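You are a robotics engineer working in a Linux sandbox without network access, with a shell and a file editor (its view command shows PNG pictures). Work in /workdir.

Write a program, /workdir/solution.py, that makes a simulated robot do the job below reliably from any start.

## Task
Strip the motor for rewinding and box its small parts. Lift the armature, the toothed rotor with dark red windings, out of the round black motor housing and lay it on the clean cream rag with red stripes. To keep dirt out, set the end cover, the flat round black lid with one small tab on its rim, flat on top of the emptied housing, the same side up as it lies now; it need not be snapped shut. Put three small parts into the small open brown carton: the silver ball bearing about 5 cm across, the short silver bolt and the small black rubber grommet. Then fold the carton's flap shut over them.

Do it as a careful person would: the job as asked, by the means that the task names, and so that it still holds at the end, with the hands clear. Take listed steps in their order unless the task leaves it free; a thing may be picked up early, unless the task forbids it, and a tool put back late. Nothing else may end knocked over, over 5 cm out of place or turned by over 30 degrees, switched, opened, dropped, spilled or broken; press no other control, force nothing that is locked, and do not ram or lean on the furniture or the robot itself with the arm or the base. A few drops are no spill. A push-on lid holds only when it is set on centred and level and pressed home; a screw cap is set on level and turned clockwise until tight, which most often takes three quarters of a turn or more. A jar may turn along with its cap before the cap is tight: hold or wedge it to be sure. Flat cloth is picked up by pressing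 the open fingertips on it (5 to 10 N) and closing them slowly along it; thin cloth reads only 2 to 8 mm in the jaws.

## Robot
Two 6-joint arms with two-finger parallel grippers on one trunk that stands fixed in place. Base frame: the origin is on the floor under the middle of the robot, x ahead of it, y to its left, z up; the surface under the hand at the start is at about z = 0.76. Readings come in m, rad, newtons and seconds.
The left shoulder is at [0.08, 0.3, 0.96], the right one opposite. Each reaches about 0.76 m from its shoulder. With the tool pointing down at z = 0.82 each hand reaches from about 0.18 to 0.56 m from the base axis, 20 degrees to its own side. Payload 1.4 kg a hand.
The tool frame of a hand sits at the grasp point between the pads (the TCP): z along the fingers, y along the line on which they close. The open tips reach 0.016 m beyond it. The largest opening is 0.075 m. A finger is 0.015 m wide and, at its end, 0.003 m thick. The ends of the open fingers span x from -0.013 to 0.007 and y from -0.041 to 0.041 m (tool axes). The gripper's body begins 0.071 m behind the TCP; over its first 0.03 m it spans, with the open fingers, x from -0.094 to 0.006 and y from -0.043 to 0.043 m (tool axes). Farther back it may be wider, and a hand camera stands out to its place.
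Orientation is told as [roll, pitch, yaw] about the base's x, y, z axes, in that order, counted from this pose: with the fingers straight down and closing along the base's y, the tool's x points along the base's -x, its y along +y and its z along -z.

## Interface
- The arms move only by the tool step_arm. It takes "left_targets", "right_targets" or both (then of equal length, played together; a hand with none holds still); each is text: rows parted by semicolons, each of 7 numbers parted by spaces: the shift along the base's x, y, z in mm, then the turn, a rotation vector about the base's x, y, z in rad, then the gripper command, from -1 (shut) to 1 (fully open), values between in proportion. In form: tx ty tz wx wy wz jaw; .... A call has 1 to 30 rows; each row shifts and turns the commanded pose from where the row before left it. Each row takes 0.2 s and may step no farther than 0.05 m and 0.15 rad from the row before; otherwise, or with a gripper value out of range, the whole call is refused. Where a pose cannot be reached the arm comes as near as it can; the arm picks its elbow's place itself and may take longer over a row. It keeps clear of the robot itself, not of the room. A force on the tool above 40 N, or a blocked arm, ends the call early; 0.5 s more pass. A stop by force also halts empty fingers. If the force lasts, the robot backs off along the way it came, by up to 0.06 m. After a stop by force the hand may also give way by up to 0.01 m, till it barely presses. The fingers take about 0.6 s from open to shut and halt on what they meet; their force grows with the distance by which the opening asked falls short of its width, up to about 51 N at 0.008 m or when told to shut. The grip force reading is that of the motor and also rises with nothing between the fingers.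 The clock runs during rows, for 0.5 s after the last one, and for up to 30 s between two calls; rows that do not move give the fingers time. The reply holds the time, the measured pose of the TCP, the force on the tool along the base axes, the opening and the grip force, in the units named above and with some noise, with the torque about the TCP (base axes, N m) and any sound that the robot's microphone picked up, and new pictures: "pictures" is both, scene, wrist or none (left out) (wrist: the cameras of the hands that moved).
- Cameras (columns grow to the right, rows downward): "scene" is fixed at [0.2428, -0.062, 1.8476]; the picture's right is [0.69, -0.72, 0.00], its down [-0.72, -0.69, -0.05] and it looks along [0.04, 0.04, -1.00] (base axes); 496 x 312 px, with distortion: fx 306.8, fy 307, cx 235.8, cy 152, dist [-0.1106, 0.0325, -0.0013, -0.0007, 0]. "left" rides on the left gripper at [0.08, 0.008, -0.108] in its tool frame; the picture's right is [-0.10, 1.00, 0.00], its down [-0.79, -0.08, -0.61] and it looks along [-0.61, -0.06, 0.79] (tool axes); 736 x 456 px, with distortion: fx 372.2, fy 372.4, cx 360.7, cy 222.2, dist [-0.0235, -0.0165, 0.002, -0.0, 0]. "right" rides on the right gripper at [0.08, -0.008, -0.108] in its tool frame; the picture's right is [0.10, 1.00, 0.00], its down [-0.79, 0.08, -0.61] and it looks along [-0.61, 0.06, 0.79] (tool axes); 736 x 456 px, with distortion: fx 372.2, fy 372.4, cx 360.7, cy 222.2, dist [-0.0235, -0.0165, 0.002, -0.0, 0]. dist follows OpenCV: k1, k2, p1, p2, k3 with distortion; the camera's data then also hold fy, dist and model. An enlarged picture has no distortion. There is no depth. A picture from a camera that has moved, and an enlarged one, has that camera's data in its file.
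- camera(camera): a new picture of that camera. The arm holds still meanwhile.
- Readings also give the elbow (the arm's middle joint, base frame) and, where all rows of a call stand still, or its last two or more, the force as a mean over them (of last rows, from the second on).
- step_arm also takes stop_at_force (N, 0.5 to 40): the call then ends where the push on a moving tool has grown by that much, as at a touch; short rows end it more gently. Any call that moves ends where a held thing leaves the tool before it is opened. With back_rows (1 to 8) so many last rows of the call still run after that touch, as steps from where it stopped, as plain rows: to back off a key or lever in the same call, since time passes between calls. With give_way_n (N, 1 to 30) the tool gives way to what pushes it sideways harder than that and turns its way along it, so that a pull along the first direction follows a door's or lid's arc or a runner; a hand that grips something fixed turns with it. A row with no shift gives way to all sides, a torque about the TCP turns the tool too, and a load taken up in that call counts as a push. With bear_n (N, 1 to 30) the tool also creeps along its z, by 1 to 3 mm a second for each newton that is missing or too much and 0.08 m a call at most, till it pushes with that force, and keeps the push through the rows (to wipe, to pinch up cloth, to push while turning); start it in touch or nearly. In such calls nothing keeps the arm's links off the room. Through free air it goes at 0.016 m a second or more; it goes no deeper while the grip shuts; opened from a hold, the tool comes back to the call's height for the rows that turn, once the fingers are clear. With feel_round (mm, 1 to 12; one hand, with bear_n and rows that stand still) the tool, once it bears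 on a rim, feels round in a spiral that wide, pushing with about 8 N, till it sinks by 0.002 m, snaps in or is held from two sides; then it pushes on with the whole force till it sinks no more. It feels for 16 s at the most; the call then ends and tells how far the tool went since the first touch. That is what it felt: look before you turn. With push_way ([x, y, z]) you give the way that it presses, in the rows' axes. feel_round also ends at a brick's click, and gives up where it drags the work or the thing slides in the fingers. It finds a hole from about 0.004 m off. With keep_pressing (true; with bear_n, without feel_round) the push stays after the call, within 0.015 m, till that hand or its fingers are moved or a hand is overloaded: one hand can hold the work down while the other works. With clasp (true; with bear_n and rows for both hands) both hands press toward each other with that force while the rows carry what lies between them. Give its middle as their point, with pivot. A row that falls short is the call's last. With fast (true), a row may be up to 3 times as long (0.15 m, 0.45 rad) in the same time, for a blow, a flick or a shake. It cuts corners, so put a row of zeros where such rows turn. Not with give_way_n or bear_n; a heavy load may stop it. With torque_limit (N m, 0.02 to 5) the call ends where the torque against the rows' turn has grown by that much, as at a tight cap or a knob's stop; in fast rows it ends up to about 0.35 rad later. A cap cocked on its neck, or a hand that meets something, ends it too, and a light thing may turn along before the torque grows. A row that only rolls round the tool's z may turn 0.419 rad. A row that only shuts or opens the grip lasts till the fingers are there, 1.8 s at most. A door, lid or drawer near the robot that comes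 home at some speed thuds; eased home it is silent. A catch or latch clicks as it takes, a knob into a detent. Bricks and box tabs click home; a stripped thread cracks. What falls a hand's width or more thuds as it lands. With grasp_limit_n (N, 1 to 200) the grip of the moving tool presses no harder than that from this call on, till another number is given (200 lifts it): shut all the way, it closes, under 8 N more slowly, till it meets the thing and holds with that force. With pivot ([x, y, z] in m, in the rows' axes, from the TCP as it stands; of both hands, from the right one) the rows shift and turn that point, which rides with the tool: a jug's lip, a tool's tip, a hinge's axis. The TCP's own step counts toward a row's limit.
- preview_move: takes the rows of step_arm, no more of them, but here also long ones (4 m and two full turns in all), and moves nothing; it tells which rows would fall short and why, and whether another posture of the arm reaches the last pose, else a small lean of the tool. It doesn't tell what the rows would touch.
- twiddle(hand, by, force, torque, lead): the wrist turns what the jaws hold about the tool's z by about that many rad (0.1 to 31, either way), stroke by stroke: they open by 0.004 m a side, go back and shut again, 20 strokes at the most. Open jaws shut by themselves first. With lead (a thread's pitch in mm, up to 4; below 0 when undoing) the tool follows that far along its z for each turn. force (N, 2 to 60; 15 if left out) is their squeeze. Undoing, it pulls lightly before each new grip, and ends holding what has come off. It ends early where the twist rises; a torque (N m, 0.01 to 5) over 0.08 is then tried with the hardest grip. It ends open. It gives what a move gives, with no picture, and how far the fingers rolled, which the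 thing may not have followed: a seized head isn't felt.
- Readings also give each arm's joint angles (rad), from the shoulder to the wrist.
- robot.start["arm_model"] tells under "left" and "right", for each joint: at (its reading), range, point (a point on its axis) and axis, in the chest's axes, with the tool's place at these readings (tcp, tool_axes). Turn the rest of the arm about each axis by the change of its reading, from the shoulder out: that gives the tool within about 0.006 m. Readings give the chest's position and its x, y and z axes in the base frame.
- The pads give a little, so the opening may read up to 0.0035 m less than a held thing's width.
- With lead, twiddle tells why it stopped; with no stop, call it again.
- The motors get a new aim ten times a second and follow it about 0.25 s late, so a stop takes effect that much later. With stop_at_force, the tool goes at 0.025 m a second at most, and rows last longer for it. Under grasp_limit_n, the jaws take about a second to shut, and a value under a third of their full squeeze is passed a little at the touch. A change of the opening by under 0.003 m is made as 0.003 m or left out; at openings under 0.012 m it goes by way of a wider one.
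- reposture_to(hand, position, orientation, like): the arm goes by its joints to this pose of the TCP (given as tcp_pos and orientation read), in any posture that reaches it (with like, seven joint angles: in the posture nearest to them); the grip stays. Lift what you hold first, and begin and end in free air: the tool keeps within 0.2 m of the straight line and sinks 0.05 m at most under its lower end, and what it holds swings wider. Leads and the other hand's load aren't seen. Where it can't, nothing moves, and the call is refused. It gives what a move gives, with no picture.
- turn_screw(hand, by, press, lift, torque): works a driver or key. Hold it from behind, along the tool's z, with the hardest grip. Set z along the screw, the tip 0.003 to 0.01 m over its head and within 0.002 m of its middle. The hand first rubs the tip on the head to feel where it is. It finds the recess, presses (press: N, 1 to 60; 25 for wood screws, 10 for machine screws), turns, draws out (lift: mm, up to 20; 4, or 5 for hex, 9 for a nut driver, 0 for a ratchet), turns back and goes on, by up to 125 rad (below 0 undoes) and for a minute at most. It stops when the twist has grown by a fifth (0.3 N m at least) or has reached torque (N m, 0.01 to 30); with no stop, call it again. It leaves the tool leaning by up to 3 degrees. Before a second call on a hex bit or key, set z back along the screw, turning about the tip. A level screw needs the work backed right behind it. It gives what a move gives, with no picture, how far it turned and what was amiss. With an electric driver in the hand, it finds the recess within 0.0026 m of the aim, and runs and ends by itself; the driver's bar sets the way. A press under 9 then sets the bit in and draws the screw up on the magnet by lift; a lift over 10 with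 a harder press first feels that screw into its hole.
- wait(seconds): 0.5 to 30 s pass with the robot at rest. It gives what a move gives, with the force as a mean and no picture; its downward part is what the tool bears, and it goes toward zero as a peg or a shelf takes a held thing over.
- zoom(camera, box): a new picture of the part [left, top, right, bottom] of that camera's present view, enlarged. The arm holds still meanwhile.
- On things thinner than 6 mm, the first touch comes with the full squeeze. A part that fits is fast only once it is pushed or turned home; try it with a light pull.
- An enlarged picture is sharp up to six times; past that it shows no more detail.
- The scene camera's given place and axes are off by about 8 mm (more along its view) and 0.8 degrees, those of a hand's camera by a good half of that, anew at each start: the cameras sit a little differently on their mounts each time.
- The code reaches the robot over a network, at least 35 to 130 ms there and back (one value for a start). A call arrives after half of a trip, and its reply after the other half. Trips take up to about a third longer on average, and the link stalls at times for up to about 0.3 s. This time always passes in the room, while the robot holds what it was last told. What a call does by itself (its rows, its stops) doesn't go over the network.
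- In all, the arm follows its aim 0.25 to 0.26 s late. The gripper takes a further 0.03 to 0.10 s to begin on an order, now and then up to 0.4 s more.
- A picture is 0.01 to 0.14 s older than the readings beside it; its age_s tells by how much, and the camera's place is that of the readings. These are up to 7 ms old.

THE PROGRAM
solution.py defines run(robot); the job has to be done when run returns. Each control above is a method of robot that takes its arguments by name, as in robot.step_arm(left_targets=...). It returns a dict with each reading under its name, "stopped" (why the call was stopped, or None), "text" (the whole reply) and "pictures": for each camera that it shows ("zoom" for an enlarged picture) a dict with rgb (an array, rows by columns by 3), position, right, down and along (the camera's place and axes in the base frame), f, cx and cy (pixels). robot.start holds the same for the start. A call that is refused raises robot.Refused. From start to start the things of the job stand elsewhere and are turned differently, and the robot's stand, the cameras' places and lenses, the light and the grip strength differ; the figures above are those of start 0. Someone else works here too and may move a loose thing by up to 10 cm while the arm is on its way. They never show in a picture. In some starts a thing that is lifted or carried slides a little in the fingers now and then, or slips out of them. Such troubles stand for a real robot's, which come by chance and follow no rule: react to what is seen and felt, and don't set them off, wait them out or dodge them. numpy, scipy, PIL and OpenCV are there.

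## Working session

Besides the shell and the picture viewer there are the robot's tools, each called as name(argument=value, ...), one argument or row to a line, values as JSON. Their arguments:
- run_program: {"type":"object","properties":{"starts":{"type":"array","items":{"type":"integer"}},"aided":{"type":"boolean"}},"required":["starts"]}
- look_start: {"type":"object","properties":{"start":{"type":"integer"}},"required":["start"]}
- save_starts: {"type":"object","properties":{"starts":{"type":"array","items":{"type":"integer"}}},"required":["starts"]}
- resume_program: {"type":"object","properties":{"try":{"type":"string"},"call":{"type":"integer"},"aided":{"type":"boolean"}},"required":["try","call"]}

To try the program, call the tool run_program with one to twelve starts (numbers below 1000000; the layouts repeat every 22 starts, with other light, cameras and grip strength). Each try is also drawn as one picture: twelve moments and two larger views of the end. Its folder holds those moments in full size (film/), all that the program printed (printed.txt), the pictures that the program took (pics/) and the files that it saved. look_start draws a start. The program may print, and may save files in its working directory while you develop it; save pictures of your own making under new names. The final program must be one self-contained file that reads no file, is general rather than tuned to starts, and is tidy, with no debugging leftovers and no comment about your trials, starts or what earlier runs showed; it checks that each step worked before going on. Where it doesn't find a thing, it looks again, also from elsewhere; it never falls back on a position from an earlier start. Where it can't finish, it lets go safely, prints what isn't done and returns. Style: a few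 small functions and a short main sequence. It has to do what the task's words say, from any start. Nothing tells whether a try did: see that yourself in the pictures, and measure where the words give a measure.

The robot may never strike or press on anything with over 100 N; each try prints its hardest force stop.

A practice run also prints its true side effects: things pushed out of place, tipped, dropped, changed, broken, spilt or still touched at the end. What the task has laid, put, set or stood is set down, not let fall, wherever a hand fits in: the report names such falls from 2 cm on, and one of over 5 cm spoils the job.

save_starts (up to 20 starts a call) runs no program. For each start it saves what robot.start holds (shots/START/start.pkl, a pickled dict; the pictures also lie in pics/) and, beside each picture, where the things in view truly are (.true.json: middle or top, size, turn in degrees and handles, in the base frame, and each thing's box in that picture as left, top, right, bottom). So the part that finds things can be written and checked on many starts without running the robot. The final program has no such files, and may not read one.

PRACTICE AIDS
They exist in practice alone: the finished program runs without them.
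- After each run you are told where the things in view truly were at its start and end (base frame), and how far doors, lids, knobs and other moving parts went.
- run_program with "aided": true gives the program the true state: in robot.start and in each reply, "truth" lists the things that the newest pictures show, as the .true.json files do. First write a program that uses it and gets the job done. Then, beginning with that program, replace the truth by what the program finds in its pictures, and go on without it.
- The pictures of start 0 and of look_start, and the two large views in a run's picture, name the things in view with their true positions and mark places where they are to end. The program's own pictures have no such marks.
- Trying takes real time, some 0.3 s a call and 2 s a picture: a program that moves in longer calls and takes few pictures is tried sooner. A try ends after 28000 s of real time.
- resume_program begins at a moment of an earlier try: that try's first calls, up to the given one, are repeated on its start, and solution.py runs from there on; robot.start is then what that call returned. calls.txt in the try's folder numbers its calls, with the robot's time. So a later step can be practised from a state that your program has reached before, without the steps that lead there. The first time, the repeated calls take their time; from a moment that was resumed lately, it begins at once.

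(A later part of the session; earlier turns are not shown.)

```bash
cd /workdir && cat src/f_job.py; cat dev/log.py dev/mk.sh dev/off.py dev/plan.py
```

```text
# ---------------------------------------------------------------- the bench

Load = namedtuple("Load", "name points")


class Bench:
    """The arms, and what is known of the things on the table."""

    def __init__(self, robot):
        self.robot, self.calibration = robot, Calibration(robot.start["pictures"]["scene"])
        self.arms = {side: Arm(robot, side, self.calibration) for side in SIDES}
        self.things, self.boxed, self.ruled_out = {}, set(), []
        self.fold, self.setbacks, self.chance = None, 0, np.random.default_rng(0)
        self.front, self.clutter = 0.0, np.zeros((0, 3))

    def get_ready(self):
        mosaic, views = calibrate(self.robot, list(self.arms.values()), self.calibration)
        for name in KINDS:
            self.locate(name, [mosaic]) or self.locate(name, views)
        self.front, clutter = front_edge(mosaic), find_clutter(mosaic, views)
        for name, thing in self.things.items():
            distance = cKDTree(points_of(name, thing)[:, :2]).query(clutter[:, :2])[0]
            clutter = clutter[distance > 0.012 + 0.3 * KINDS[name].shape[:, 2].max()]
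        self.clutter = clutter[clutter[:, 0] > self.front + 0.02]

    def plausible(self, name, found):
        others = [place for other, place in self.ruled_out if other == name]
        if name == "housing" and "cover" in self.things:
            others.append(self.things["cover"].place)
        return found.score >= KINDS[name].least and all(np.linalg.norm(found.place - place) > 0.015 for place in others)

    def locate(self, name, sources):
        """Look for a thing where it was, and then all over."""
        last = self.things.pop(name, None)
        for middle, half in ([(last.place, 0.012)] if last else []) + [(WORK_MIDDLE, WORK_HALF)]:
            found = best(found for source in sources for found in KINDS[name].find(source, middle, half)
                         if self.plausible(name, found))
            if found.score:
                self.things[name] = found
                return found
        return None

    def look_over(self):
        for arm in self.arms.values():
            arm.park()
        mosaic = survey(self.robot, self.calibration, WORK_MIDDLE, WORK_HALF)
        held = [arm.load.name for arm in self.arms.values() if arm.load]
        for name in KINDS:
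            if name == "carton" and self.fold is not None:
                self.check_flap(mosaic)
            elif name not in [*self.boxed, *held] and not (name == "housing" and self.covered()):
                self.locate(name, [mosaic])

    def check_flap(self, source):
        carton = self.things["carton"]
        fits = [(best(carton_fits(source, carton.place, 0.03, turns(5, 55, carton.yaw), fold)), fold)
                for fold in np.radians([12, 50, 90, 125, 150, 180])]
        found, self.fold = max(fits, key=lambda fit: fit[0].score)
        if found.score:
            self.things["carton"] = found

    def covered(self):
        return "cover" in self.things and self.things["cover"].place[2] > TABLE + 0.02

    def need(self, name):
        """What the scene camera does not show is looked for with the hands' cameras."""
        for arm in self.arms.values():
            if name not in self.things and not arm.load:
                self.locate(name, look_around(arm))
        if name not in self.things:
            raise Trouble(f"the {name} is not in sight")
        return self.things[name]

    def room(self, *without):
        return cKDTree(np.concatenate(
            [self.clutter] + [points_of(name, thing) for name, thing in self.things.items() if name not in without]))

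    def choose(self, ways, hindrance, limit=np.inf):
        """The cheapest way that the arm can go; after setbacks, other ways get a chance."""
        ways = list(ways)
        queue = [(way.cost + strain(way.side, way.poses) + self.chance.uniform(0, 0.2 * self.setbacks), index, False)
                 for index, way in enumerate(ways)]
        heapq.heapify(queue)
        while queue and queue[0][0] < limit:
            cost, index, complete = heapq.heappop(queue)
            way = ways[index]
            if not complete:
                heapq.heappush(queue, (cost + hindrance(way), index, True))
            elif self.arms[way.side].can_follow([aloft(way.side, way.poses[0]), *way.poses]):
                return way._replace(cost=cost)
        return None

    def hindrance(self, name):
        """For ways that begin and end with the fingers round this thing."""
        room, hand = self.room(name), hand_points(KINDS[name].opening)
        return lambda way: crowding(room, hand, lead_in(way.side, way.poses[0]) + way.poses
                                    + (lead_in(way.side, way.poses[-1]) if len(way.poses) > 1 else []))

    def free_spot(self, name):
        """A bare place that both arms reach."""
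        spots = grid([self.front + 0.17, 0.04], [0.1, 0.12], TABLE, 0.01).reshape(-1, 3)
        free = np.minimum(self.room(name).query(spots + UP * 0.02)[0], 0.12)
        far = sum(np.clip(np.linalg.norm((spots - arm_base(side))[:, :2], axis=1) - 0.4, 0, None) for side in SIDES)
        return spots[np.argmax(free - 0.3 * far)]


# ---------------------------------------------------------------- handling

def grasps_of(name, thing):
    return KINDS[name].grasps(thing, KINDS[name].opening)


def sight(bench, arm, name, grasp):
    """Look at a thing with the hand's camera, and return the grasp for where it is now."""
    seen = best(KINDS[name].find(arm.look(), bench.things[name].place, 0.016))
    if seen.score < KINDS[name].least:
        raise Trouble(f"the {name} is not where it was")
    bench.things[name] = seen
    near = min((pose for _, pose in grasps_of(name, seen)), key=lambda pose: apart(pose, grasp))
    if apart(near, grasp) > 0.03:
        raise Trouble(f"the {name} has been turned")
    return near


def pick_up(bench, name, way):
    arm, kind, grasp = bench.arms[way.side], KINDS[name], way.poses[0]
    points = points_of(name, bench.things[name])
    middle = (points.min(0) + points.max(0)) / 2
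    lookout = in_reach(arm.side, frame(grasp[:3, :3], middle + grasp[:3, :3] @ [0.015, 0, -0.1]))
    arm.width = kind.opening
    arm.swing(aloft(arm.side, lookout))
    arm.line(lookout)
    grasp = sight(bench, arm, name, grasp)
    arm.line(in_reach(arm.side, back(grasp, 0.06)))
    if name != "cover":
        arm.line(back(grasp, 0.035))
        grasp = sight(bench, arm, name, grasp)
    arm.ease(grasp)
    if not kind.held[0] < arm.jaws(0, grasp_limit_n=kind.force) < kind.held[1]:
        arm.let_go(kind.opening)
        raise Trouble(f"the fingers missed the {name}")
    arm.load = Load(name, apply(np.linalg.inv(grasp), points_of(name, bench.things[name])))
    return grasp


def check_hold(arm):
    if arm.reading("opening") < KINDS[arm.load.name].held[0]:
        raise Trouble(f"the {arm.load.name} has slipped out")


def carry(bench, name, target, sink, sides=SIDES):
    """Take a thing level to the target and set it down there; the hand goes lower by sink, to be sure of touch."""
    thing, target = bench.things[name], target - UP * sink
    rise = rise_over(bench.room(name), name, thing, target)
    spins, slant = turns(30, 270, np.radians(15)), 0 if name == "armature" else 0.6
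    way = bench.choose((Way(bias + 0.1 * abs(spin), side, carry_path(grasp, thing.place, target, spin, rise, slant, np.linspace(0, 1, 5)), spin)
                        for side, (bias, grasp), spin in product(sides, grasps_of(name, thing), spins)
                        if strain(side, [grasp]) < np.inf), bench.hindrance(name))
    if not way:
        raise Trouble(f"there is no way to carry the {name}")
    arm, grasp = bench.arms[way.side], pick_up(bench, name, way)
    thing = bench.things[name]
    shares = steps_for(way.poses[1], way.poses[-2], 0.02, 0.1)
    _, lifted, *level, down = carry_path(grasp, thing.place, target, way.detail, rise, slant, [0, *shares])
    arm.line(between(grasp, lifted, 0.3), 0.005)
    arm.learn()
    arm.line(lifted, 0.008)
    arm.settle(0.004)
    arm.follow(level)
    arm.settle()
    check_hold(arm)
    arm.ease(down)
    arm.let_go(KINDS[name].opening)
    bench.things[name] = Found(thing.score, target + UP * sink, thing.yaw + way.detail)


def drop_in(bench, arm):
    """Lower the load into the carton and let go of it there."""
    name, release = arm.load.name, min(arm.reading("opening") + 0.006, FULL_OPENING)

    def plan():
        way = bench.choose(ways_into(bench.need("carton"), hand_points(release), arm.load.points[::3]), lambda way: 0)
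        if not way:
            raise Trouble("there is no way into the carton")
        return way.poses
    arm.swing(aloft(arm.side, plan()[0]))
    seen = best(find_carton(arm.look(), bench.things["carton"].place, 0.016))
    if seen.score < KINDS["carton"].least:
        raise Trouble("the carton is not where it was")
    bench.things["carton"] = seen
    above, *inside = plan()
    arm.line(above)
    arm.settle()
    check_hold(arm)
    for pose in inside:
        arm.learn()
        arm.line(pose, 0.008)
    check_hold(arm)
    arm.let_go(release)
    for pose in [*inside[-2::-1], above]:
        arm.line(pose)
    if arm.jaws(0) > 0.004:
        arm.load = Load(name, KINDS[name].shape)
        raise Trouble(f"the {name} has stuck to the fingers")
    bench.boxed.add(name)
    bench.things.pop(name)


# ---------------------------------------------------------------- the job

def armature_on_rag(bench):
    offset = apply(np.linalg.inv(pose_of(bench.need("rag"))), bench.need("armature").place)
    return abs(offset[:2]).max() < 0.045


def lay_armature(bench):
    carry(bench, "armature", bench.need("rag").place, 0.005)


def cover_on_housing(bench):
    gap = np.linalg.norm((bench.need("cover").place - bench.need("housing").place)[:2])
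    return bench.covered() and gap < 0.005


def set_cover(bench):
    carry(bench, "cover", bench.need("housing").place + UP * HOUSING_HEIGHT, 0.002)


def box_part(bench, name):
    """The right hand boxes a part; one that lies too far for it is first brought nearer by the left."""
    arm = bench.arms["right"]
    if not arm.load:
        ways = (Way(bias, "right", [grasp]) for bias, grasp in grasps_of(name, bench.need(name)))
        way = bench.choose(ways, bench.hindrance(name), 0.7 + 0.5 * bench.setbacks)
        if not way:
            return carry(bench, name, bench.free_spot(name), 0.001)
        pick_up(bench, name, way)
        arm.withdraw()
        check_hold(arm)
    drop_in(bench, arm)


def flap_shut(bench):
    return bench.fold is not None and bench.fold > 3


def shut_flap(bench):
    carton, hand = bench.need("carton"), hand_points(0)
    room, body = bench.room(), cKDTree(apply(pose_of(carton), CARTON_BODY))
    way = bench.choose(ways_round_flap(carton), lambda way: (
        crowding(room, hand, lead_in(way.side, way.poses[0]) + way.poses[:1]) + crowding(body, hand, way.poses[1:])))
    if not way:
        raise Trouble("there is no way under the flap")
    arm, rotation = bench.arms[way.side], way.poses[0][:3, :3]
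    under, *round_hinge = flap_path(carton, rotation, way.detail, np.radians(np.arange(-15, 166, 6)))
    shut = flap_path(carton, rotation, way.detail, [np.pi])[1]
    shut = shifted(shut, UP * (carton.place[2] + CARTON_HEIGHT - 0.001 - apply(shut, hand[hand[:, 2] > 0.01])[:, 2].min()))
    arm.width, bench.fold = 0, 0.0
    top, _, hover, *_ = lead_in(arm.side, under)
    arm.swing(top)
    arm.line(hover)
    arm.settle()
    arm.ease(under)
    arm.follow(round_hinge)
    arm.learn()
    arm.line(shut, 0.002)
    arm.line(shifted(shut, UP * 0.03))


JOB = [("lay the armature on the rag", armature_on_rag, lay_armature),
       ("set the cover on the housing", cover_on_housing, set_cover),
       *[(f"put the {name} into the carton", lambda bench, name=name: name in bench.boxed,
          lambda bench, name=name: box_part(bench, name)) for name in ("bearing", "bolt", "grommet")],
       ("fold the flap shut", flap_shut, shut_flap)]


def recover(bench):
    for arm in bench.arms.values():
        if arm.load and arm.jaws(0) < KINDS[arm.load.name].held[0]:
            arm.let_go(KINDS[arm.load.name].opening)


def accomplish(bench, done, act):
    """Act and look again until the step is seen to be done."""
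    bench.setbacks = 0
    for _ in range(8):
        try:
            if done(bench):
                return True
            act(bench)
            bench.look_over()
        except Trouble as trouble:
            print(f"Trying again: {trouble}.")
            bench.setbacks += 1
            recover(bench)
            bench.look_over()
    return False


def run(robot):
    bench = Bench(robot)
    bench.get_ready()
    for index, (_, done, act) in enumerate(JOB):
        if not accomplish(bench, done, act):
            print("Not done: " + "; ".join(task for task, _, _ in JOB[index:]) + ".")
            return
    print("The job is done.")

# ---- development logging
import pickle, time, traceback
np.set_printoptions(precision=2, suppress=True, linewidth=200)
NAMES = dict(armature='motor armature', cover='motor end cover', housing='motor housing', bearing='old bearing', bolt='short bolt', grommet='rubber grommet', carton='small open carton', rag='clean cream rag', flap='carton flap')
TRUTH, RECORDS, G = {}, [], {}
def say(*a): print('[%3d %4.0f]' % (G['spy'].n, G['spy'].clock), *a)
class Spy:
    def __init__(s, r): s.r, s.n, s.clock = r, 0, 0
    def __getattr__(s, k):
        a = getattr(s.r, k)
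        if k in ('start', 'Refused'): return a
        def f(**kw):
            s.n += 1; r = a(**kw); s.clock = r.get('clock', s.clock)
            for l in r['text'].split('\n'):
                if 'heard' in l or 'out of reach' in l or 'fall short' in l: say('   !', l[:150])
            if r.get('stopped'): say('   ! STOP', r['stopped'])
            if r.get('pictures'):
                for t in r.get('truth', []):
                    for n, full in NAMES.items():
                        if t['name'] == full:
                            o = TRUTH.get(n); TRUTH[n] = t
                            key = lambda t: (np.array(t['centre']) * 1000).round().astype(int).tolist() + [t.get('yaw'), t.get('tilt'), t.get('now')]
                            if o and (np.linalg.norm(np.subtract(o['centre'], t['centre'])) > 0.0025 or abs(o.get('tilt', 0) - t.get('tilt', 0)) > 2 or abs(o.get('now', 0) - t.get('now', 0)) > 2):
                                say('   ~', n, key(o), '->', key(t))
                            elif o: TRUTH[n] = dict(t, centre=o['centre'], tilt=o.get('tilt', 0), now=o.get('now', 0), exact=t['centre'])
            return r
        return f
def peek():
    if 'truth' in G['spy'].r.start: G['spy'].camera(camera='scene')
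def describe(source):
    vs = source.views if isinstance(source, Mosaic) else [source]
    return dict(wood=source.wood, views=[dict(sum=int(v.rgb.sum()), pose=v.pose, lens=v.lens, dist=v.dist, free=cv2.imencode('.png', v.free)[1]) for v in vs], mosaic=isinstance(source, Mosaic))
def wrap_finder(name, find):
    def f(source, middle, half):
        F = sorted(find(source, middle, half), key=lambda x: -x.score)
        RECORDS.append(dict(name=name, n=G['spy'].n, source=describe(source), middle=middle, half=half, found=[tuple(x) for x in F], truth={k: dict(v) for k, v in TRUTH.items()}))
        scene = isinstance(source, Mosaic)
        if not scene or np.max(half) > 0.05 or not F or F[0].score < KINDS[name].least + 0.1:
            say('  ', 'scene' if scene else source.side, name, 'all' if np.max(half) > 0.05 else 'near', ['%.2f (%d,%d) %d' % (x.score, *(x.place - (middle if np.max(half) < 0.05 else 0))[:2] * 1000, np.degrees(x.yaw)) for x in F[:2]])
        return F
    return f
for _n in KINDS: KINDS[_n] = KINDS[_n]._replace(find=wrap_finder(_n, KINDS[_n].find))
find_carton = KINDS['carton'].find
def hook(owner, name, before=None, after=None):
    f = getattr(owner, name) if isinstance(owner, type) else globals()[name]
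    def g(*a, **k):
        if before: before(*a, **k)
        r = f(*a, **k)
        if after: after(r, *a, **k)
        return r
    setattr(owner, name, g) if isinstance(owner, type) else globals().__setitem__(name, g)
def err(arm): return 'miss %s %s' % (((arm.pose() - arm.goal)[:3, 3] * 1000).round(1), np.degrees(turn_between(arm.goal, arm.pose())).round(1))
def wayd(w):
    if not w: return 'NONE'
    z = w.poses[0][:3, 2]; return '%s cost %.2f slope %.2f detail %s joints %s' % (w.side, w.cost, np.arccos(-z[2]), w.detail and round(float(w.detail), 3), joints_for(w.side, w.poses[0]))
hook(Bench, 'choose', after=lambda r, *a, **k: say('way', wayd(r)))
hook(Bench, 'check_flap', after=lambda r, b, s: say('fold', np.degrees(b.fold), b.things['carton'].score))
hook(Arm, 'jaws', after=lambda r, arm, w, **k: (say('jaws', w, '->', r, arm.reading('grip_force'), err(arm)), k and peek()))
hook(Arm, 'let_go', before=lambda arm, w: peek())
hook(None, 'check_hold', before=lambda arm: arm.load.name in ('cover', 'armature') and peek())
hook(None, 'pick_up', before=lambda b, n, w: say('PICK', n))
def _save(bench, done, act):
    index = [j[1] for j in JOB].index(done); say('== STEP', index, JOB[index][0])
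    cal = bench.calibration
    st = dict(n=G['spy'].n, index=index, cal=dict(values=cal.values, wood=cal.wood, whole=cal.whole.__dict__), arms={s: {k: v for k, v in a.__dict__.items() if k not in ('robot', 'calibration', 'reply', 'load')} for s, a in bench.arms.items()},
              bench={k: v for k, v in bench.__dict__.items() if k not in ('robot', 'calibration', 'arms', 'things')}, things={k: tuple(v) for k, v in bench.things.items()}, truth=TRUTH)
    pickle.dump(st, open('ck_%d.pkl' % index, 'wb'))
hook(None, 'accomplish', before=_save)
RESUME = None
_run = run
def run(robot):
    G['spy'] = robot = Spy(robot); t0 = time.process_time()
    try:
        if RESUME is None: _run(robot)
        else:
            st = pickle.load(open('/workdir/runs/' + RESUME, 'rb')); robot.n = st['n']; TRUTH.update(st['truth'])
            cal = Calibration.__new__(Calibration); cal.__dict__.update(st['cal']); w = View.__new__(View); w.__dict__.update(cal.whole); cal.whole = w
            b = Bench.__new__(Bench); b.__dict__.update(st['bench'], robot=robot, calibration=cal, arms={}, things={k: Found(*v) for k, v in st['things'].items()})
            for s, d in st['arms'].items():
                a = b.arms[s] = Arm.__new__(Arm); a.__dict__.update(d, robot=robot, calibration=cal, reply=robot.start, load=None)
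            for _, done, act in JOB[st['index']:]:
                if not accomplish(b, done, act): print('Not done'); break
            else: print('The job is done.')
    except Exception:
        print(traceback.format_exc())
    pickle.dump(RECORDS, open('records.pkl', 'wb'))
    print('cpu %.0f' % (time.process_time() - t0)); print(' ' * 1200)
#!/bin/bash
# mk.sh [resume checkpoint]   (CLEAN=1: no logging)
cd /workdir
if [ -n "$CLEAN" ]; then cat src/[a-z]_*.py > solution.py; else cat src/[a-z]_*.py dev/log.py > solution.py; fi
[ -n "$1" ] && echo "RESUME = '$1'" >> solution.py
python3 -c "import ast;ast.parse(open('solution.py').read())"
import sys,json,glob,pickle,numpy as np,cv2
from PIL import Image
src=''.join(open(f).read() for f in sorted(glob.glob('/workdir/src/[a-z]_*.py')))
exec(src+open('/workdir/dev/dbg.py').read(),globals())
def load(p):
    p=p[:-4] if p.endswith('.png') else p
    d=json.load(open(p+'.json')); d['rgb']=np.array(Image.open(p+'.png').convert('RGB')); return View(d)
def save(im,p='/workdir/tmp/a.png'): Image.fromarray(np.clip(im,0,255).astype(np.uint8)).save(p)
def topview(im): return im[::-1,::-1]
def unpack(d):
    v=View.__new__(View); v.__dict__.update(d); v.free=np.ones(v.rgb.shape[:2],np.uint8); return v
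def data(run):
    D=pickle.load(open(f'/workdir/runs/{run}/data.pkl','rb'))
    D['mosaic']=Mosaic([unpack(d) for d in D['mosaic']],None)
    L=[]
    for n,side,read,d in D['looks']:
        v=unpack(d); v.side,v.read,v.name=side,read,n; L.append(v)
    D['looks']=L
    return D
sys.path.insert(0,'/workdir/dev'); from mont import mont
def wood_of(s):
    return wood_colour(s)
_data=data
def data(run):
    D=_data(run)
    for s in [D['mosaic']]+D['looks']: s.wood=wood_of(s)
    return D
from truth import truth
def raw_mosaic(run,n=30):
    fs=sorted(glob.glob(f'/workdir/runs/{run}/pics/*_zoom.png')); vs=[]; last=None
    p0=json.load(open(f'/workdir/runs/{run}/pics/000_scene.json'))['position']
    for f in fs:
        k=int(f.split('/')[-1][:3])
        if last is not None and k>last+1: break
        v=load(f)
        if np.allclose(v.given[:3,3],p0,atol=1e-3): vs.append(v); last=k
    m=Mosaic(vs,None); m.wood=wood_colour(m); return m
def caldata(run):
    D=pickle.load(open(f'/workdir/runs/{run}/cal.pkl','rb'))
    def un(d): v=View.__new__(View); v.__dict__.update(d); return v
    return Mosaic([un(d) for d in D['mosaic']],D['wood']),[un(d) for d in D['views']]
exec(open('/workdir/dev/off.py').read())
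import time
m,V=caldata('023_start6'); cl=find_clutter(m,V); h0=np.array([0.467,0.219,0]); cl=cl[cl[:,0]>0.565]-h0
BOLTS={13:(289,131,56),3:(245,70,-90)}
class FakeArm:
    load=None
    def can_follow(s,p): return True
def bench_for(s):
    T={}
    for k in (s,s+22):
        if k<40:
            for n,t in truth(k).items(): T.setdefault(n,t)
    b=Bench.__new__(Bench); b.arms={k:FakeArm() for k in SIDES}; b.setbacks=0; b.chance=np.random.default_rng(0)
    def F(n,yaw=0,d=0): return Found(1,np.array([*T[n]['centre'][:2],TABLE])+d,yaw)
    cy=np.radians(T['motor end cover']['yaw']+90)
    fd=np.arctan2(*(np.array(T['carton flap']['centre'])-T['small open carton']['centre'])[1::-1])
    b.things=dict(armature=F('motor armature'),housing=F('motor armature'),cover=F('motor end cover',cy,-0.0115*heading(cy)),bearing=F('old bearing'),grommet=F('rubber grommet'),carton=F('small open carton',fd-np.pi/2))
    b.things['rag']=F('motor armature',0,np.array([-0.057,0.208,0]))
    if 'short bolt' in T: b.things['bolt']=F('short bolt',np.radians(T['short bolt']['yaw']))
    elif s in BOLTS: b.things['bolt']=Found(1,np.array([*np.array(BOLTS[s][:2])/1000,TABLE]),np.radians(BOLTS[s][2]))
    b.clutter=cl+[*b.things['housing'].place[:2],0]; b.front=b.things['housing'].place[0]-0.21
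    return b
def desc(w):
    if w is None: return 'NONE'
    z=w.poses[0][:3,2]; return '%s c%.2f t%.2f'%(w.side[0],w.cost,np.arccos(-z[2]))
def plan_carry(b,name,target,sink):
    thing,target=b.things[name],target-UP*sink
    rise=rise_over(b.room(name),name,thing,target)
    spins=turns(30,270,np.radians(15))
    way=b.choose((Way(bias+0.1*abs(spin),side,carry_path(g,thing.place,target,spin,rise,0 if name=='armature' else 0.6,np.linspace(0,1,5)),spin) for side,(bias,g),spin in product(SIDES,grasps_of(name,thing),spins) if strain(side,[g])<np.inf),b.hindrance(name))
    if way: b.things[name]=Found(1,target+UP*sink,thing.yaw+way.detail)
    return desc(way)+(' r%d s%d'%(rise*1000,np.degrees(way.detail)) if way else '')
if __name__=='__main__':
  for s in map(int,sys.argv[1:]):
    t=time.time(); b=bench_for(s); out=['%2d'%s]
    out.append('A '+plan_carry(b,'armature',b.things['rag'].place,0.005))
    out.append('C '+plan_carry(b,'cover',b.things['housing'].place+UP*0.046,0.002))
    for name in ('bearing','bolt','grommet'):
        if name not in b.things: continue
        o=name[:2]+' '
        for k in range(2):
            way=b.choose((Way(bias,'right',[g]) for bias,g in grasps_of(name,b.things[name])),b.hindrance(name),0.7+k)
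            if way: break
            if k==0: o+='relay '+plan_carry(b,name,b.free_spot(name),0.001)+' '
        o+=desc(way)
        if way:
            load=apply(np.linalg.inv(way.poses[0]),points_of(name,b.things[name]))
            w=b.choose(ways_into(b.things['carton'],hand_points(dict(bearing=0.026,bolt=0.018,grommet=0.03)[name]),load[::3]),lambda w:0)
            o+=' in '+desc(w)+(' f%d'%(1000*(apply(w.poses[-1],load)[:,2].min()-TABLE)) if w else '')
        b.things.pop(name); out.append(o)
    carton,hand=b.things['carton'],hand_points(0); room,body=b.room(),cKDTree(apply(pose_of(carton),CARTON_BODY))
    way=b.choose(ways_round_flap(carton),lambda way:(crowding(room,hand,lead_in(way.side,way.poses[0])+way.poses[:1])+crowding(body,hand,way.poses[1:])))
    out.append('F '+desc(way)+(' %d'%(way.detail*1000) if way else ''))
    print(' | '.join(out),'%.0fs'%(time.time()-t),flush=True)
```

```bash
cd /workdir && cat runs/024_start0/printed.txt | cut -c1-220 | head -150; ls runs/024_start0
```

```text
[ 62   89]    scene carton all ['0.72 (318,-175) 8', '0.40 (602,202) 3']
[ 62   89]    scene rag all ['0.60 (362,431) 0']
[ 62   89]    scene armature all ['0.67 (420,223) 0', '0.31 (609,7) 0']
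[ 62   89]    scene cover all ['0.84 (445,41) -1', '0.38 (423,232) -99']
[ 62   89]    scene housing all ['0.78 (419,223) 0', '0.68 (440,39) 0']
[ 62   89]    scene bearing all ['0.85 (312,230) 0', '0.29 (622,223) 0']
[ 62   89]    scene grommet all ['0.84 (224,109) 0', '0.56 (556,68) 0']
[ 62   89]    scene bolt all ['0.65 (311,160) 90', '0.41 (208,119) -100']
[ 62   89] == STEP 0 lay the armature on the rag
[ 63   89] way left cost 0.15 slope 0.00 detail 0.0 joints [-0.1   0.57  1.74  0.83  0.   -1.15]
[ 63   89] PICK armature
[ 66  126]    left armature near ['0.57 (2,1) 0']
[ 69  129]    left armature near ['0.51 (0,0) 0']
[ 72  133] jaws 0 -> 0.0277 51.1 miss [-0.4 -0.1  0.2] [0. 0. 0.]
[ 79  142]    ~ armature [430, 230, 797, -90.0, 0, 0] -> [367, 436, 866, -90.0, 0, None]
[ 84  147]    ~ armature [367, 436, 866, -90.0, 0, None] -> [367, 436, 794, -90.0, 0, None]
[ 85  149] jaws 0.05 -> 0.0496 0.0 miss [1.4 0.8 2.3] [ 0.2 -0.2 -0.1]
[100  156] == STEP 1 set the cover on the housing
[101  156] way left cost 0.86 slope 0.35 detail -0.524 joints [-0.54  0.99  1.15  0.7   0.17 -0.49]
[101  156] PICK cover
[104  170]    left cover near ['0.66 (2,1) -1']
[108  177] jaws 0 -> 0.0197 51.1 miss [ 0.8 -0.3 -0.3] [ 0.1 -0.1 -0. ]
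[115  185]    ~ cover [471, 50, 774, -90.0, 0, 0] -> [437, 225, 847, -120.0, 0, None]
[119  188]    ~ cover [437, 225, 847, -120.0, 0, None] -> [437, 225, 823, -120.0, 2, None]
[120  190] jaws 0.042 -> 0.0418 0.1 miss [-0.4 -0.8  4.6] [ 0.1  0.4 -0. ]
[124  198]    ~ cover [437, 225, 823, -120.0, 2, None] -> [436, 225, 820, -120.0, 0, None]
[134  198] == STEP 2 put the bearing into the carton
[135  198] way right cost 0.37 slope 0.55 detail None joints [ 1.1   1.1   0.97  0.61  0.32 -0.57]
[135  198] PICK bearing
[139  215]    right bearing near ['0.81 (-5,4) 0']
[142  218]    right bearing near ['0.58 (-1,3) 0']
[145  222] jaws 0 -> 0.0179 51.2 miss [ 2.8 -1.6  0.7] [-0.2 -0.1 -0.3]
[146  222]    ~ bearing [323, 235, 767, 167.0, 0, 0] -> [321, 238, 768, 169.0, 0, None]
[149  226] way right cost 0.90 slope 0.22 detail None joints [0.38 0.1  1.89 1.01 0.17 0.23]
[151  231]    ~ bearing [321, 238, 768, 169.0, 0, None] -> [330, -164, 925, 81.0, 25, None]
[151  231]    right carton near ['0.64 (-1,8) 8']
[152  231] way right cost 0.90 slope 0.22 detail None joints [0.4  0.1  1.89 1.   0.17 0.26]
[159  242]    ~ bearing [330, -164, 925, 81.0, 25, None] -> [320, -165, 817, 80.0, 24, None]
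[160  244] jaws 0.0237 -> 0.0235 0.1 miss [-1.3 -0.3 -2.2] [0.1 0.3 0.1]
[166  250] jaws 0 -> 0.0 34.6 miss [0.3 0.1 1.2] [-0. -0. -0.]
[168  254]    ~ bearing [320, -165, 817, 80.0, 24, None] -> [317, -161, 771, 70.0, 0, None]
[168  254]    ~ carton [336, -170, 817, 10.0, 0, 0] -> [335, -163, 817, 7.0, 0, None]
[168  254]    ~ flap [325, -104, 881, None, 0, 11.7] -> [327, -97, 881, None, None, 11.8]
[178  254] == STEP 3 put the bolt into the carton
[179  254] way right cost 0.13 slope 0.35 detail None joints [ 1.05  1.    1.13  0.7   0.17 -0.49]
[179  254] PICK bolt
[183  270]    right bolt near ['0.57 (-7,8) -140']
Trying again: the bolt has been turned.
[199  281] way right cost 0.24 slope 0.35 detail None joints [ 1.05  1.    1.14  0.7   0.17 -0.49]
[199  281] PICK bolt
[203  297]    right bolt near ['0.57 (-6,7) -140']
Trying again: the bolt has been turned.
[219  308] way right cost 0.47 slope 0.20 detail None joints [ 1.08  1.19  0.76  1.02  0.09 -0.49]
[219  308] PICK bolt
[223  324]    right bolt near ['0.54 (-3,6) -140']
Trying again: the bolt has been turned.
[239  334] way right cost 0.24 slope 0.35 detail None joints [ 1.05  1.06  1.03  0.78  0.22 -0.66]
[239  334] PICK bolt
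[243  351]    right bolt near ['0.51 (-4,6) 90']
[246  354]    right bolt near ['0.40 (-1,-7) 100']
Trying again: the bolt is not where it was.
[262  366] way right cost 0.19 slope 0.20 detail None joints [ 1.08  1.19  0.76  1.01  0.09 -0.49]
[262  366] PICK bolt
[266  382]    right bolt near ['0.54 (0,3) -70']
[269  385]    right bolt near ['0.42 (9,4) -80', '0.12 (-17,5) -10']
Trying again: the bolt is not where it was.
[285  397] way right cost 0.76 slope 0.35 detail None joints [ 1.05  1.    1.13  0.7   0.17 -0.49]
[285  397] PICK bolt
[289  413]    right bolt near ['0.55 (-5,7) -140']
Trying again: the bolt has been turned.
[305  424] way right cost 0.60 slope 0.20 detail None joints [ 1.08  1.19  0.76  1.02  0.09 -0.49]
[305  424] PICK bolt
[309  439]    right bolt near ['0.53 (-3,6) -140']
Trying again: the bolt has been turned.
[325  450] way right cost 0.69 slope 0.20 detail None joints [ 1.08  1.19  0.76  1.01  0.09 -0.49]
[325  450] PICK bolt
[329  466]    right bolt near ['0.54 (-3,7) -150', '0.33 (3,-7) 10']
Trying again: the bolt has been turned.
Not done: put the bolt into the carton; put the grommet into the carton; fold the flap shut.
cpu 93
                                                                                                                                                                                                                            
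calls.txt
ck_0.pkl
ck_1.pkl
ck_2.pkl
ck_3.pkl
film
film.png
pics
printed.txt
records.pkl
solution.py
```

```bash
cd /workdir && cat runs/024_start1/printed.txt | cut -c1-220 | head -190
```

```text
[ 67   93]    scene carton all ['0.79 (316,-105) 101', '0.38 (593,157) 3']
[ 67   93]    scene rag all ['0.62 (412,384) 0']
[ 67   93]    scene armature all ['0.62 (474,178) 0', '0.32 (652,-32) 0']
[ 67   93]    scene cover all ['0.71 (500,-2) 0', '0.18 (364,-136) -214']
[ 67   93]    scene housing all ['0.79 (472,177) 0', '0.50 (498,-2) 0']
[ 67   93]    scene bearing all ['0.84 (313,183) 0', '0.29 (668,181) 0']
[ 67   93]    scene grommet all ['0.78 (385,6) 0', '0.54 (610,26) 0']
[ 67   93]    scene bolt all ['0.65 (385,68) 160', '0.47 (686,76) 20']
[ 67   93] == STEP 0 lay the armature on the rag
[ 68   93] way left cost 0.29 slope 0.00 detail 0.524 joints [-0.39  0.71  1.5   0.93  0.    1.71]
[ 68   93] PICK armature
[ 71  132]    left armature near ['0.55 (-2,-2) 0']
[ 74  136]    left armature near ['0.53 (0,0) 0']
[ 77  140] jaws 0 -> 0.0277 57.6 miss [ 1.2 -0.8 -0.3] [ 0.  -0.1  0.1]
[ 84  149]    ~ armature [480, 180, 797, -90.0, 0, 0] -> [416, 387, 867, -60.0, 1, None]
[ 84  149]    ~ housing [480, 174, 783, -90.0, 0, 0] -> [473, 175, 783, -90.0, 0, None]
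[ 88  153]    ~ armature [416, 387, 867, -60.0, 1, None] -> [418, 389, 794, -60.0, 1, None]
[ 89  155] jaws 0.05 -> 0.0498 0.1 miss [2.8 3.5 3.9] [ 1.2 -0.3  0.3]
[108  166] == STEP 1 set the cover on the housing
[109  166] way left cost 0.68 slope 0.60 detail 0.0 joints [-0.6   1.13  0.93  0.56  0.32 -0.51]
[109  166] PICK cover
[112  182]    left cover near []
Trying again: the cover is not where it was.
[131  192] way left cost 0.74 slope 0.60 detail 0.0 joints [-0.6   1.13  0.93  0.56  0.32 -0.51]
[131  192] PICK cover
[134  207]    left cover near []
Trying again: the cover is not where it was.
[153  217] way left cost 0.98 slope 0.60 detail 0.0 joints [-0.6   1.13  0.93  0.56  0.32 -0.51]
[153  217] PICK cover
[156  233]    left cover near []
Trying again: the cover is not where it was.
[175  243] way left cost 0.80 slope 0.60 detail 0.524 joints [-0.6   1.13  0.93  0.56  0.32 -0.51]
[175  243] PICK cover
[178  259]    left cover near ['0.50 (-1,-1) 0']
[182  266] jaws 0 -> 0.0198 57.9 miss [-0.5  0.4  0.1] [ 0.2  0.4 -0.2]
[191  277]    ~ cover [521, 0, 774, -91.0, 0, 0] -> [484, 190, 843, -60.0, 0, None]
[195  281]    ~ cover [484, 190, 843, -60.0, 0, None] -> [485, 189, 821, -60.0, 0, None]
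[196  282] jaws 0.042 -> 0.0414 0.0 miss [ 2.3 -1.8  1.4] [-0.1 -0.4 -0.1]
[214  291] == STEP 2 put the bearing into the carton
[215  291] way right cost 0.16 slope 0.40 detail None joints [ 1.04  1.09  0.98  0.7   0.14 -0.33]
[215  291] PICK bearing
[218  307]    right bearing near ['0.91 (0,0) 0']
[221  311]    right bearing near ['0.85 (-3,2) 0']
[225  316] jaws 0 -> 0.016 58.2 miss [0.8 2.1 2.9] [ 0.5 -0.2 -0.2]
[226  316]    ~ bearing [321, 185, 767, -121.0, 0, 0] -> [324, 189, 768, -124.0, 0, None]
[229  320] way right cost 0.80 slope 0.28 detail None joints [ 0.7   0.09  1.92  0.86  0.07 -1.03]
[231  324]    ~ bearing [324, 189, 768, -124.0, 0, None] -> [326, -99, 923, -107.0, 14, None]
[231  324]    right carton near ['0.47 (2,-5) 99']
[232  324] way right cost 0.80 slope 0.28 detail None joints [ 0.68  0.08  1.93  0.85  0.07 -1.02]
[243  339]    ~ bearing [326, -99, 923, -107.0, 14, None] -> [328, -124, 806, -108.0, 15, None]
[244  340] jaws 0.0216 -> 0.0217 0.1 miss [-0.4 -1.2 -1.2] [-0. -0. -0.]
[250  347] jaws 0 -> 0.0 44.3 miss [-1.  -1.1 -0. ] [ 0.2  0.  -0.2]
[255  358]    ~ bearing [328, -124, 806, -108.0, 15, None] -> [325, -128, 771, -119.0, 0, None]
[269  358] == STEP 3 put the bolt into the carton
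[270  358] way right cost 0.01 slope 0.00 detail None joints [0.76 1.17 0.83 1.15 0.   1.11]
[270  358] PICK bolt
[273  374]    right bolt near ['0.67 (0,2) 160']
[276  377]    right bolt near ['0.45 (1,0) -10']
Trying again: the bolt is not where it was.
[295  387] way right cost 0.07 slope 0.00 detail None joints [0.76 1.17 0.83 1.15 0.   1.11]
[295  387] PICK bolt
[298  402]    right bolt near ['0.68 (0,2) 160']
[301  406]    right bolt near ['0.44 (0,0) 150']
Trying again: the bolt is not where it was.
[320  416] way right cost 0.04 slope 0.20 detail None joints [ 0.82  1.04  1.05  0.97 -0.18  1.17]
[320  416] PICK bolt
[323  432]    right bolt near ['0.56 (3,-1) -20']
[326  435]    right bolt near ['0.61 (0,0) -20']
[330  440] jaws 0 -> 0.0091 58.1 miss [ 1.5 -1.7 -0.5] [ 0.1 -0.2  0.3]
[334  445] way right cost 0.92 slope 0.30 detail None joints [ 0.61  0.16  1.88  0.98  0.27 -1.14]
[336  451]    ~ bolt [394, 71, 764, 157.0, 8, 0] -> [325, -109, 930, -82.0, 13, None]
[336  451]    right carton near ['0.49 (0,-3) 99']
[337  451] way right cost 0.87 slope 0.20 detail None joints [ 0.65  0.19  1.84  1.02  0.18 -1.08]
[344  463]    ~ bolt [325, -109, 930, -82.0, 13, None] -> [327, -127, 802, -83.0, 8, None]
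[345  464] jaws 0.0151 -> 0.0152 0.0 miss [-1.9 -1.6 -2.2] [-0.   0.1  0. ]
[351  471] jaws 0 -> 0.0 41.4 miss [ 0.6 -1.2  3. ] [0.2 0.1 0.3]
[356  482]    ~ bolt [327, -127, 802, -83.0, 8, None] -> [326, -128, 768, -97.0, 120, None]
[370  482] == STEP 4 put the grommet into the carton
[371  482] way right cost 0.00 slope 0.00 detail None joints [0.69 0.99 1.14 1.01 0.   0.69]
[371  482] PICK grommet
[374  497]    right grommet near ['0.76 (0,0) 0']
[377  500]    ~ grommet [395, 9, 771, -77.0, 0, 0] -> [471, 13, 771, -73.0, 0, None]
[377  500]    right grommet near ['0.30 (-19,-7) 0']
Trying again: the grommet is not where it was.
[395  510]    scene grommet near []
[395  510]    scene grommet all ['0.80 (461,10) 0', '0.54 (610,26) 0']
[396  510] way right cost 0.06 slope 0.20 detail None joints [ 0.67  1.1   0.89  1.05  0.18 -1.07]
[396  510] PICK grommet
[400  528]    right grommet near ['0.82 (0,0) 0']
[403  531]    right grommet near ['0.82 (0,0) 0']
[407  537] jaws 0 -> 0.0224 17.3 miss [ 0.7 -0.9 -0.9] [ 0.   0.  -0.1]
[411  541] way right cost 0.94 slope 0.00 detail None joints [ 0.77  0.29  1.69  1.16  0.   -0.99]
[413  544]    ~ grommet [471, 13, 771, -71.0, 0, 0] -> [326, -98, 928, -70.0, 11, None]
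[413  544]    right carton near ['0.50 (0,0) 99']
[414  544] way right cost 0.99 slope 0.10 detail None joints [ 0.72  0.24  1.75  1.1   0.08 -1.01]
[423  557]    ~ grommet [326, -98, 928, -70.0, 11, None] -> [327, -122, 817, -71.0, 6, None]
[424  559] jaws 0.0284 -> 0.0285 0.1 miss [-0.5 -1.7 -0.1] [-0.2  0.3 -0.1]
[430  567] jaws 0 -> 0.0 25.1 miss [-0.6 -1.7  4.1] [ 0.2 -0.1  0.1]
[435  578]    ~ grommet [327, -122, 817, -71.0, 6, None] -> [315, -137, 791, -13.0, 90, None]
[449  578] == STEP 5 fold the flap shut
[450  578] way right cost 2.88 slope 1.15 detail -0.021 joints [-0.06  0.16  2.76 -0.07  1.13  0.33]
[451  588]    ! right hand out of reach, approached as far as the arm can: row 17 (row 17: the arm would meet the robot's body; short by 0.015 m and 0.052 rad)
Trying again: the right arm stopped: out of reach.
[467  593] fold 12.000000000000002 0.7301638536617592
[468  593] way right cost 3.08 slope 1.15 detail -0.021 joints [-0.06  0.16  2.76 -0.07  1.13  0.33]
[469  608]    ! right hand out of reach, approached as far as the arm can: row 16 (row 16: the arm would meet the robot's body; short by 0.007 m and 0.017 rad)
Trying again: the right arm stopped: out of reach.
[485  613] fold 12.000000000000002 0.7288917452240767
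[486  613] way right cost 2.89 slope 1.15 detail -0.021 joints [-0.06  0.16  2.76 -0.07  1.13  0.33]
[487  629]    ! right hand out of reach, approached as far as the arm can: row 17 (row 17: the arm would meet the robot's body; short by 0.016 m and 0.052 rad)
Trying again: the right arm stopped: out of reach.
[503  633] fold 12.000000000000002 0.7285823471723355
[504  633] way right cost 3.26 slope 1.15 detail -0.021 joints [-0.06  0.16  2.76 -0.07  1.13  0.33]
[505  650]    ! right hand out of reach, approached as far as the arm can: row 16 (row 16: the arm would meet the robot's body; short by 0.006 m and 0.017 rad)
Trying again: the right arm stopped: out of reach.
[521  654] fold 12.000000000000002 0.7299394493787322
[522  654] way right cost 2.97 slope 1.15 detail -0.021 joints [-0.06  0.16  2.76 -0.07  1.13  0.33]
[523  670]    ! right hand out of reach, approached as far as the arm can: row 16 (row 16: the arm would meet the robot's body; short by 0.004 m and 0.017 rad)
Trying again: the right arm stopped: out of reach.
[539  674] fold 12.000000000000002 0.7284174141720082
[540  674] way right cost 3.18 slope 1.15 detail -0.021 joints [-0.06  0.16  2.76 -0.07  1.13  0.33]
[541  690]    ! right hand out of reach, approached as far as the arm can: row 17 (row 17: the arm would meet the robot's body; short by 0.017 m and 0.07 rad)
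Trying again: the right arm stopped: out of reach.
[557  694] fold 12.000000000000002 0.7283885625923047
[558  694] way right cost 2.89 slope 1.15 detail -0.021 joints [-0.06  0.16  2.76 -0.07  1.13  0.33]
[559  711]    ! right hand out of reach, approached as far as the arm can: row 17 (row 17: the arm would meet the robot's body; short by 0.016 m and 0.07 rad)
Trying again: the right arm stopped: out of reach.
[575  715] fold 12.000000000000002 0.729041802591628
[576  715] way right cost 3.07 slope 1.15 detail -0.021 joints [-0.06  0.16  2.76 -0.07  1.13  0.33]
[577  732]    ! right hand out of reach, approached as far as the arm can: row 17 (row 17: the arm would meet the robot's body; short by 0.018 m and 0.07 rad)
Trying again: the right arm stopped: out of reach.
[593  736] fold 12.000000000000002 0.7287181620985969
Not done: fold the flap shut.
cpu 184
                                                                                                                                                                                                                            
```

View /workdir/start0/pics/000_scene.png

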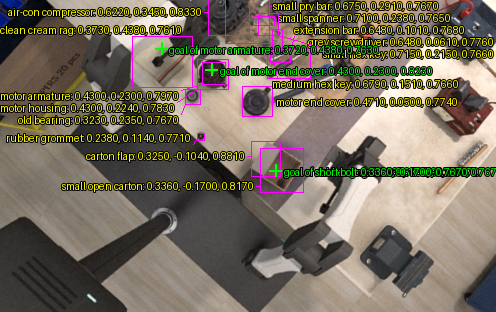

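```bash
cd /workdir && cat dev/dbg.py dev/truth.py dev/mont.py; ls runs/024_start0/pics | head -80 | tr '\n' ' '; ls runs; cat runs/024_start0/calls.txt | sed -n 180,186p | cut -c1-200
```

```text
import pickle
np.set_printoptions(precision=2, suppress=True, linewidth=200)
def dbg(*a): print(*a)
def state(arm, tag=''):
    p = arm.pose()
    print(tag, arm.side, 't', arm.reply['clock'], 'pos', p[:3, 3] * 1000, 'err', (p[:3, 3] - arm.goal[:3, 3]) * 1000, np.degrees(turn_between(arm.goal, p)), 'F', arm.reading('force'), 'open', arm.reading('opening'), arm.reading('grip_force'), arm.reply['stopped'], [l for l in arm.reply['text'].split('\n') if 'sound' in l or 'hear' in l])
def truths(robot):
    return {t['name']: t for t in robot.camera(camera='scene')['truth']}
def show(robot, *names):
    t = truths(robot)
    for n in names: print('   TRUTH', n, {k: v for k, v in t.get(n, {}).items() if k in ('centre', 'yaw', 'tilt', 'now', 'foot_top_z')})
    return t
def zoom_at(arm, X, w=120):
    v = arm.look(); u, y = v.project(np.array(X, float)); h = w * 456 / 736
    u = np.clip(u, w, 736 - w); y = np.clip(y, h, 456 - h)
    arm.robot.zoom(camera=arm.side, box=[int(u - w), int(y - h), int(u + w), int(y + h)])
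class Spy:
    def __init__(s, r): s.r, s.n = r, 0
    def __getattr__(s, k):
        a = getattr(s.r, k)
        if k in ('start', 'Refused'): return a
        def f(**kw):
            s.n += 1; return a(**kw)
        return f
def checkpoint(robot, arms, **extra):
    cal = arms[0].calibration
    st = dict(n=robot.n, cal=dict(values=cal.values, wood=cal.wood, whole=cal.whole.__dict__), arms=[{k: v for k, v in a.__dict__.items() if k not in ('robot', 'calibration', 'reply')} for a in arms], extra=extra)
    pickle.dump(st, open(f'ck_{robot.n}.pkl', 'wb')); print('CHECKPOINT', robot.n, list(extra))
def boot(robot, resume=None):
    robot = Spy(robot)
    if resume is None:
        cal = Calibration(robot.start['pictures']['scene']); arms = [Arm(robot, s, cal) for s in SIDES]
        calibrate(robot, arms, cal); checkpoint(robot, arms); return robot, cal, arms, {}
    st = pickle.load(open('/workdir/runs/' + resume, 'rb')); robot.n = st['n']
    cal = Calibration.__new__(Calibration); cal.__dict__.update(st['cal']); w = View.__new__(View); w.__dict__.update(cal.whole); cal.whole = w
    arms = []
    for d in st['arms']:
        a = Arm.__new__(Arm); a.__dict__.update(d, robot=robot, calibration=cal, reply=robot.start); arms.append(a)
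    return robot, cal, arms, st['extra']
def back(pose, d): return shifted(pose, -d * pose[:3, 2])
def ease(arm, goal, gap=0.012, step=0.012):
    d = arm.goal[:3, 3] - goal[:3, 3]; n = np.linalg.norm(d)
    if n > gap + 0.004: arm.line(shifted(goal, d / n * gap), step); arm.settle(0.002)
    arm.learn(); arm.line(goal, 0.004); state(arm, 'eased')
def flap(robot, tag=''):
    t = truths(robot); k = t.get('small open carton', {})
    print('   FLAP', tag, t.get('carton flap', {}).get('now'), k.get('centre'), k.get('yaw'), k.get('tilt'))
import json,pickle,glob
def truth(s):
    out={}
    for c in ['scene','left','right']:
        for t in json.load(open(f'/workdir/shots/{s}/pics/000_{c}.true.json'))['things']:
            out.setdefault(t['name'],t)
    return out
def start(s): return pickle.load(open(f'/workdir/shots/{s}/start.pkl','rb'))
import sys,numpy as np
from PIL import Image, ImageDraw
def mont(fs,cols=2,w=736,out='/workdir/tmp/a.png'):
    h=int(w*456/736); ims=[]
    for f in fs:
        im=(Image.open(f).convert('RGB') if isinstance(f,str) else Image.fromarray(f)).resize((w,h),Image.LANCZOS)
        if isinstance(f,str): ImageDraw.Draw(im).text((4,4),f.split('/')[-1],fill=(255,255,0))
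        ims.append(np.array(im))
    while len(ims)%cols: ims.append(ims[0]*0)
    Image.fromarray(np.vstack([np.hstack(ims[i:i+cols]) for i in range(0,len(ims),cols)])).save(out)
if __name__=='__main__':
    mont(sys.argv[3:],int(sys.argv[1]),int(sys.argv[2]))
000_left.json 000_left.png 000_right.json 000_right.png 000_scene.json 000_scene.png 009_zoom.json 009_zoom.png 010_zoom.json 010_zoom.png 011_zoom.json 011_zoom.png 012_zoom.json 012_zoom.png 013_zoom.json 013_zoom.png 014_zoom.json 014_zoom.png 015_zoom.json 015_zoom.png 016_zoom.json 016_zoom.png 017_zoom.json 017_zoom.png 018_zoom.json 018_zoom.png 019_zoom.json 019_zoom.png 020_zoom.json 020_zoom.png 021_zoom.json 021_zoom.png 022_zoom.json 022_zoom.png 023_zoom.json 023_zoom.png 024_zoom.json 024_zoom.png 025_zoom.json 025_zoom.png 026_zoom.json 026_zoom.png 028_left.json 028_left.png 031_left.json 031_left.png 034_left.json 034_left.png 036_left.json 036_left.png 039_left.json 039_left.png 041_left.json 041_left.png 044_left.json 044_left.png 046_left.json 046_left.png 049_left.json 049_left.png 053_right.json 053_right.png 056_right.json 056_right.png 058_right.json 058_right.png 061_right.json 061_right.png 063_right.json 063_right.png 066_right.json 066_right.png 068_right.json 068_right.png 071_right.json 071_right.png 073_right.json 073_right.png 080_left.json 080_left.png 002_start1
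004_start0
005_start0
006_start0
007_start11
008_start3
008_start6
008_start8
009_start0
010_start0
011_start0
011_start1
012_start1
012_start2
013_start1
014_start1
015_start1
015_start2
016_start1
016_start5
017_start0
018_start0
019_start0
020_start0
021_start0
022_start0
023_start1
023_start13
023_start4
023_start6
024_start0
024_start1
180 266.5 s step_arm
181 267.5 s step_arm
182 269.7 s step_arm
183 270.4 s step_arm
184 272.7 s step_arm
185 273.9 s step_arm
186 280.5 s step_arm
```

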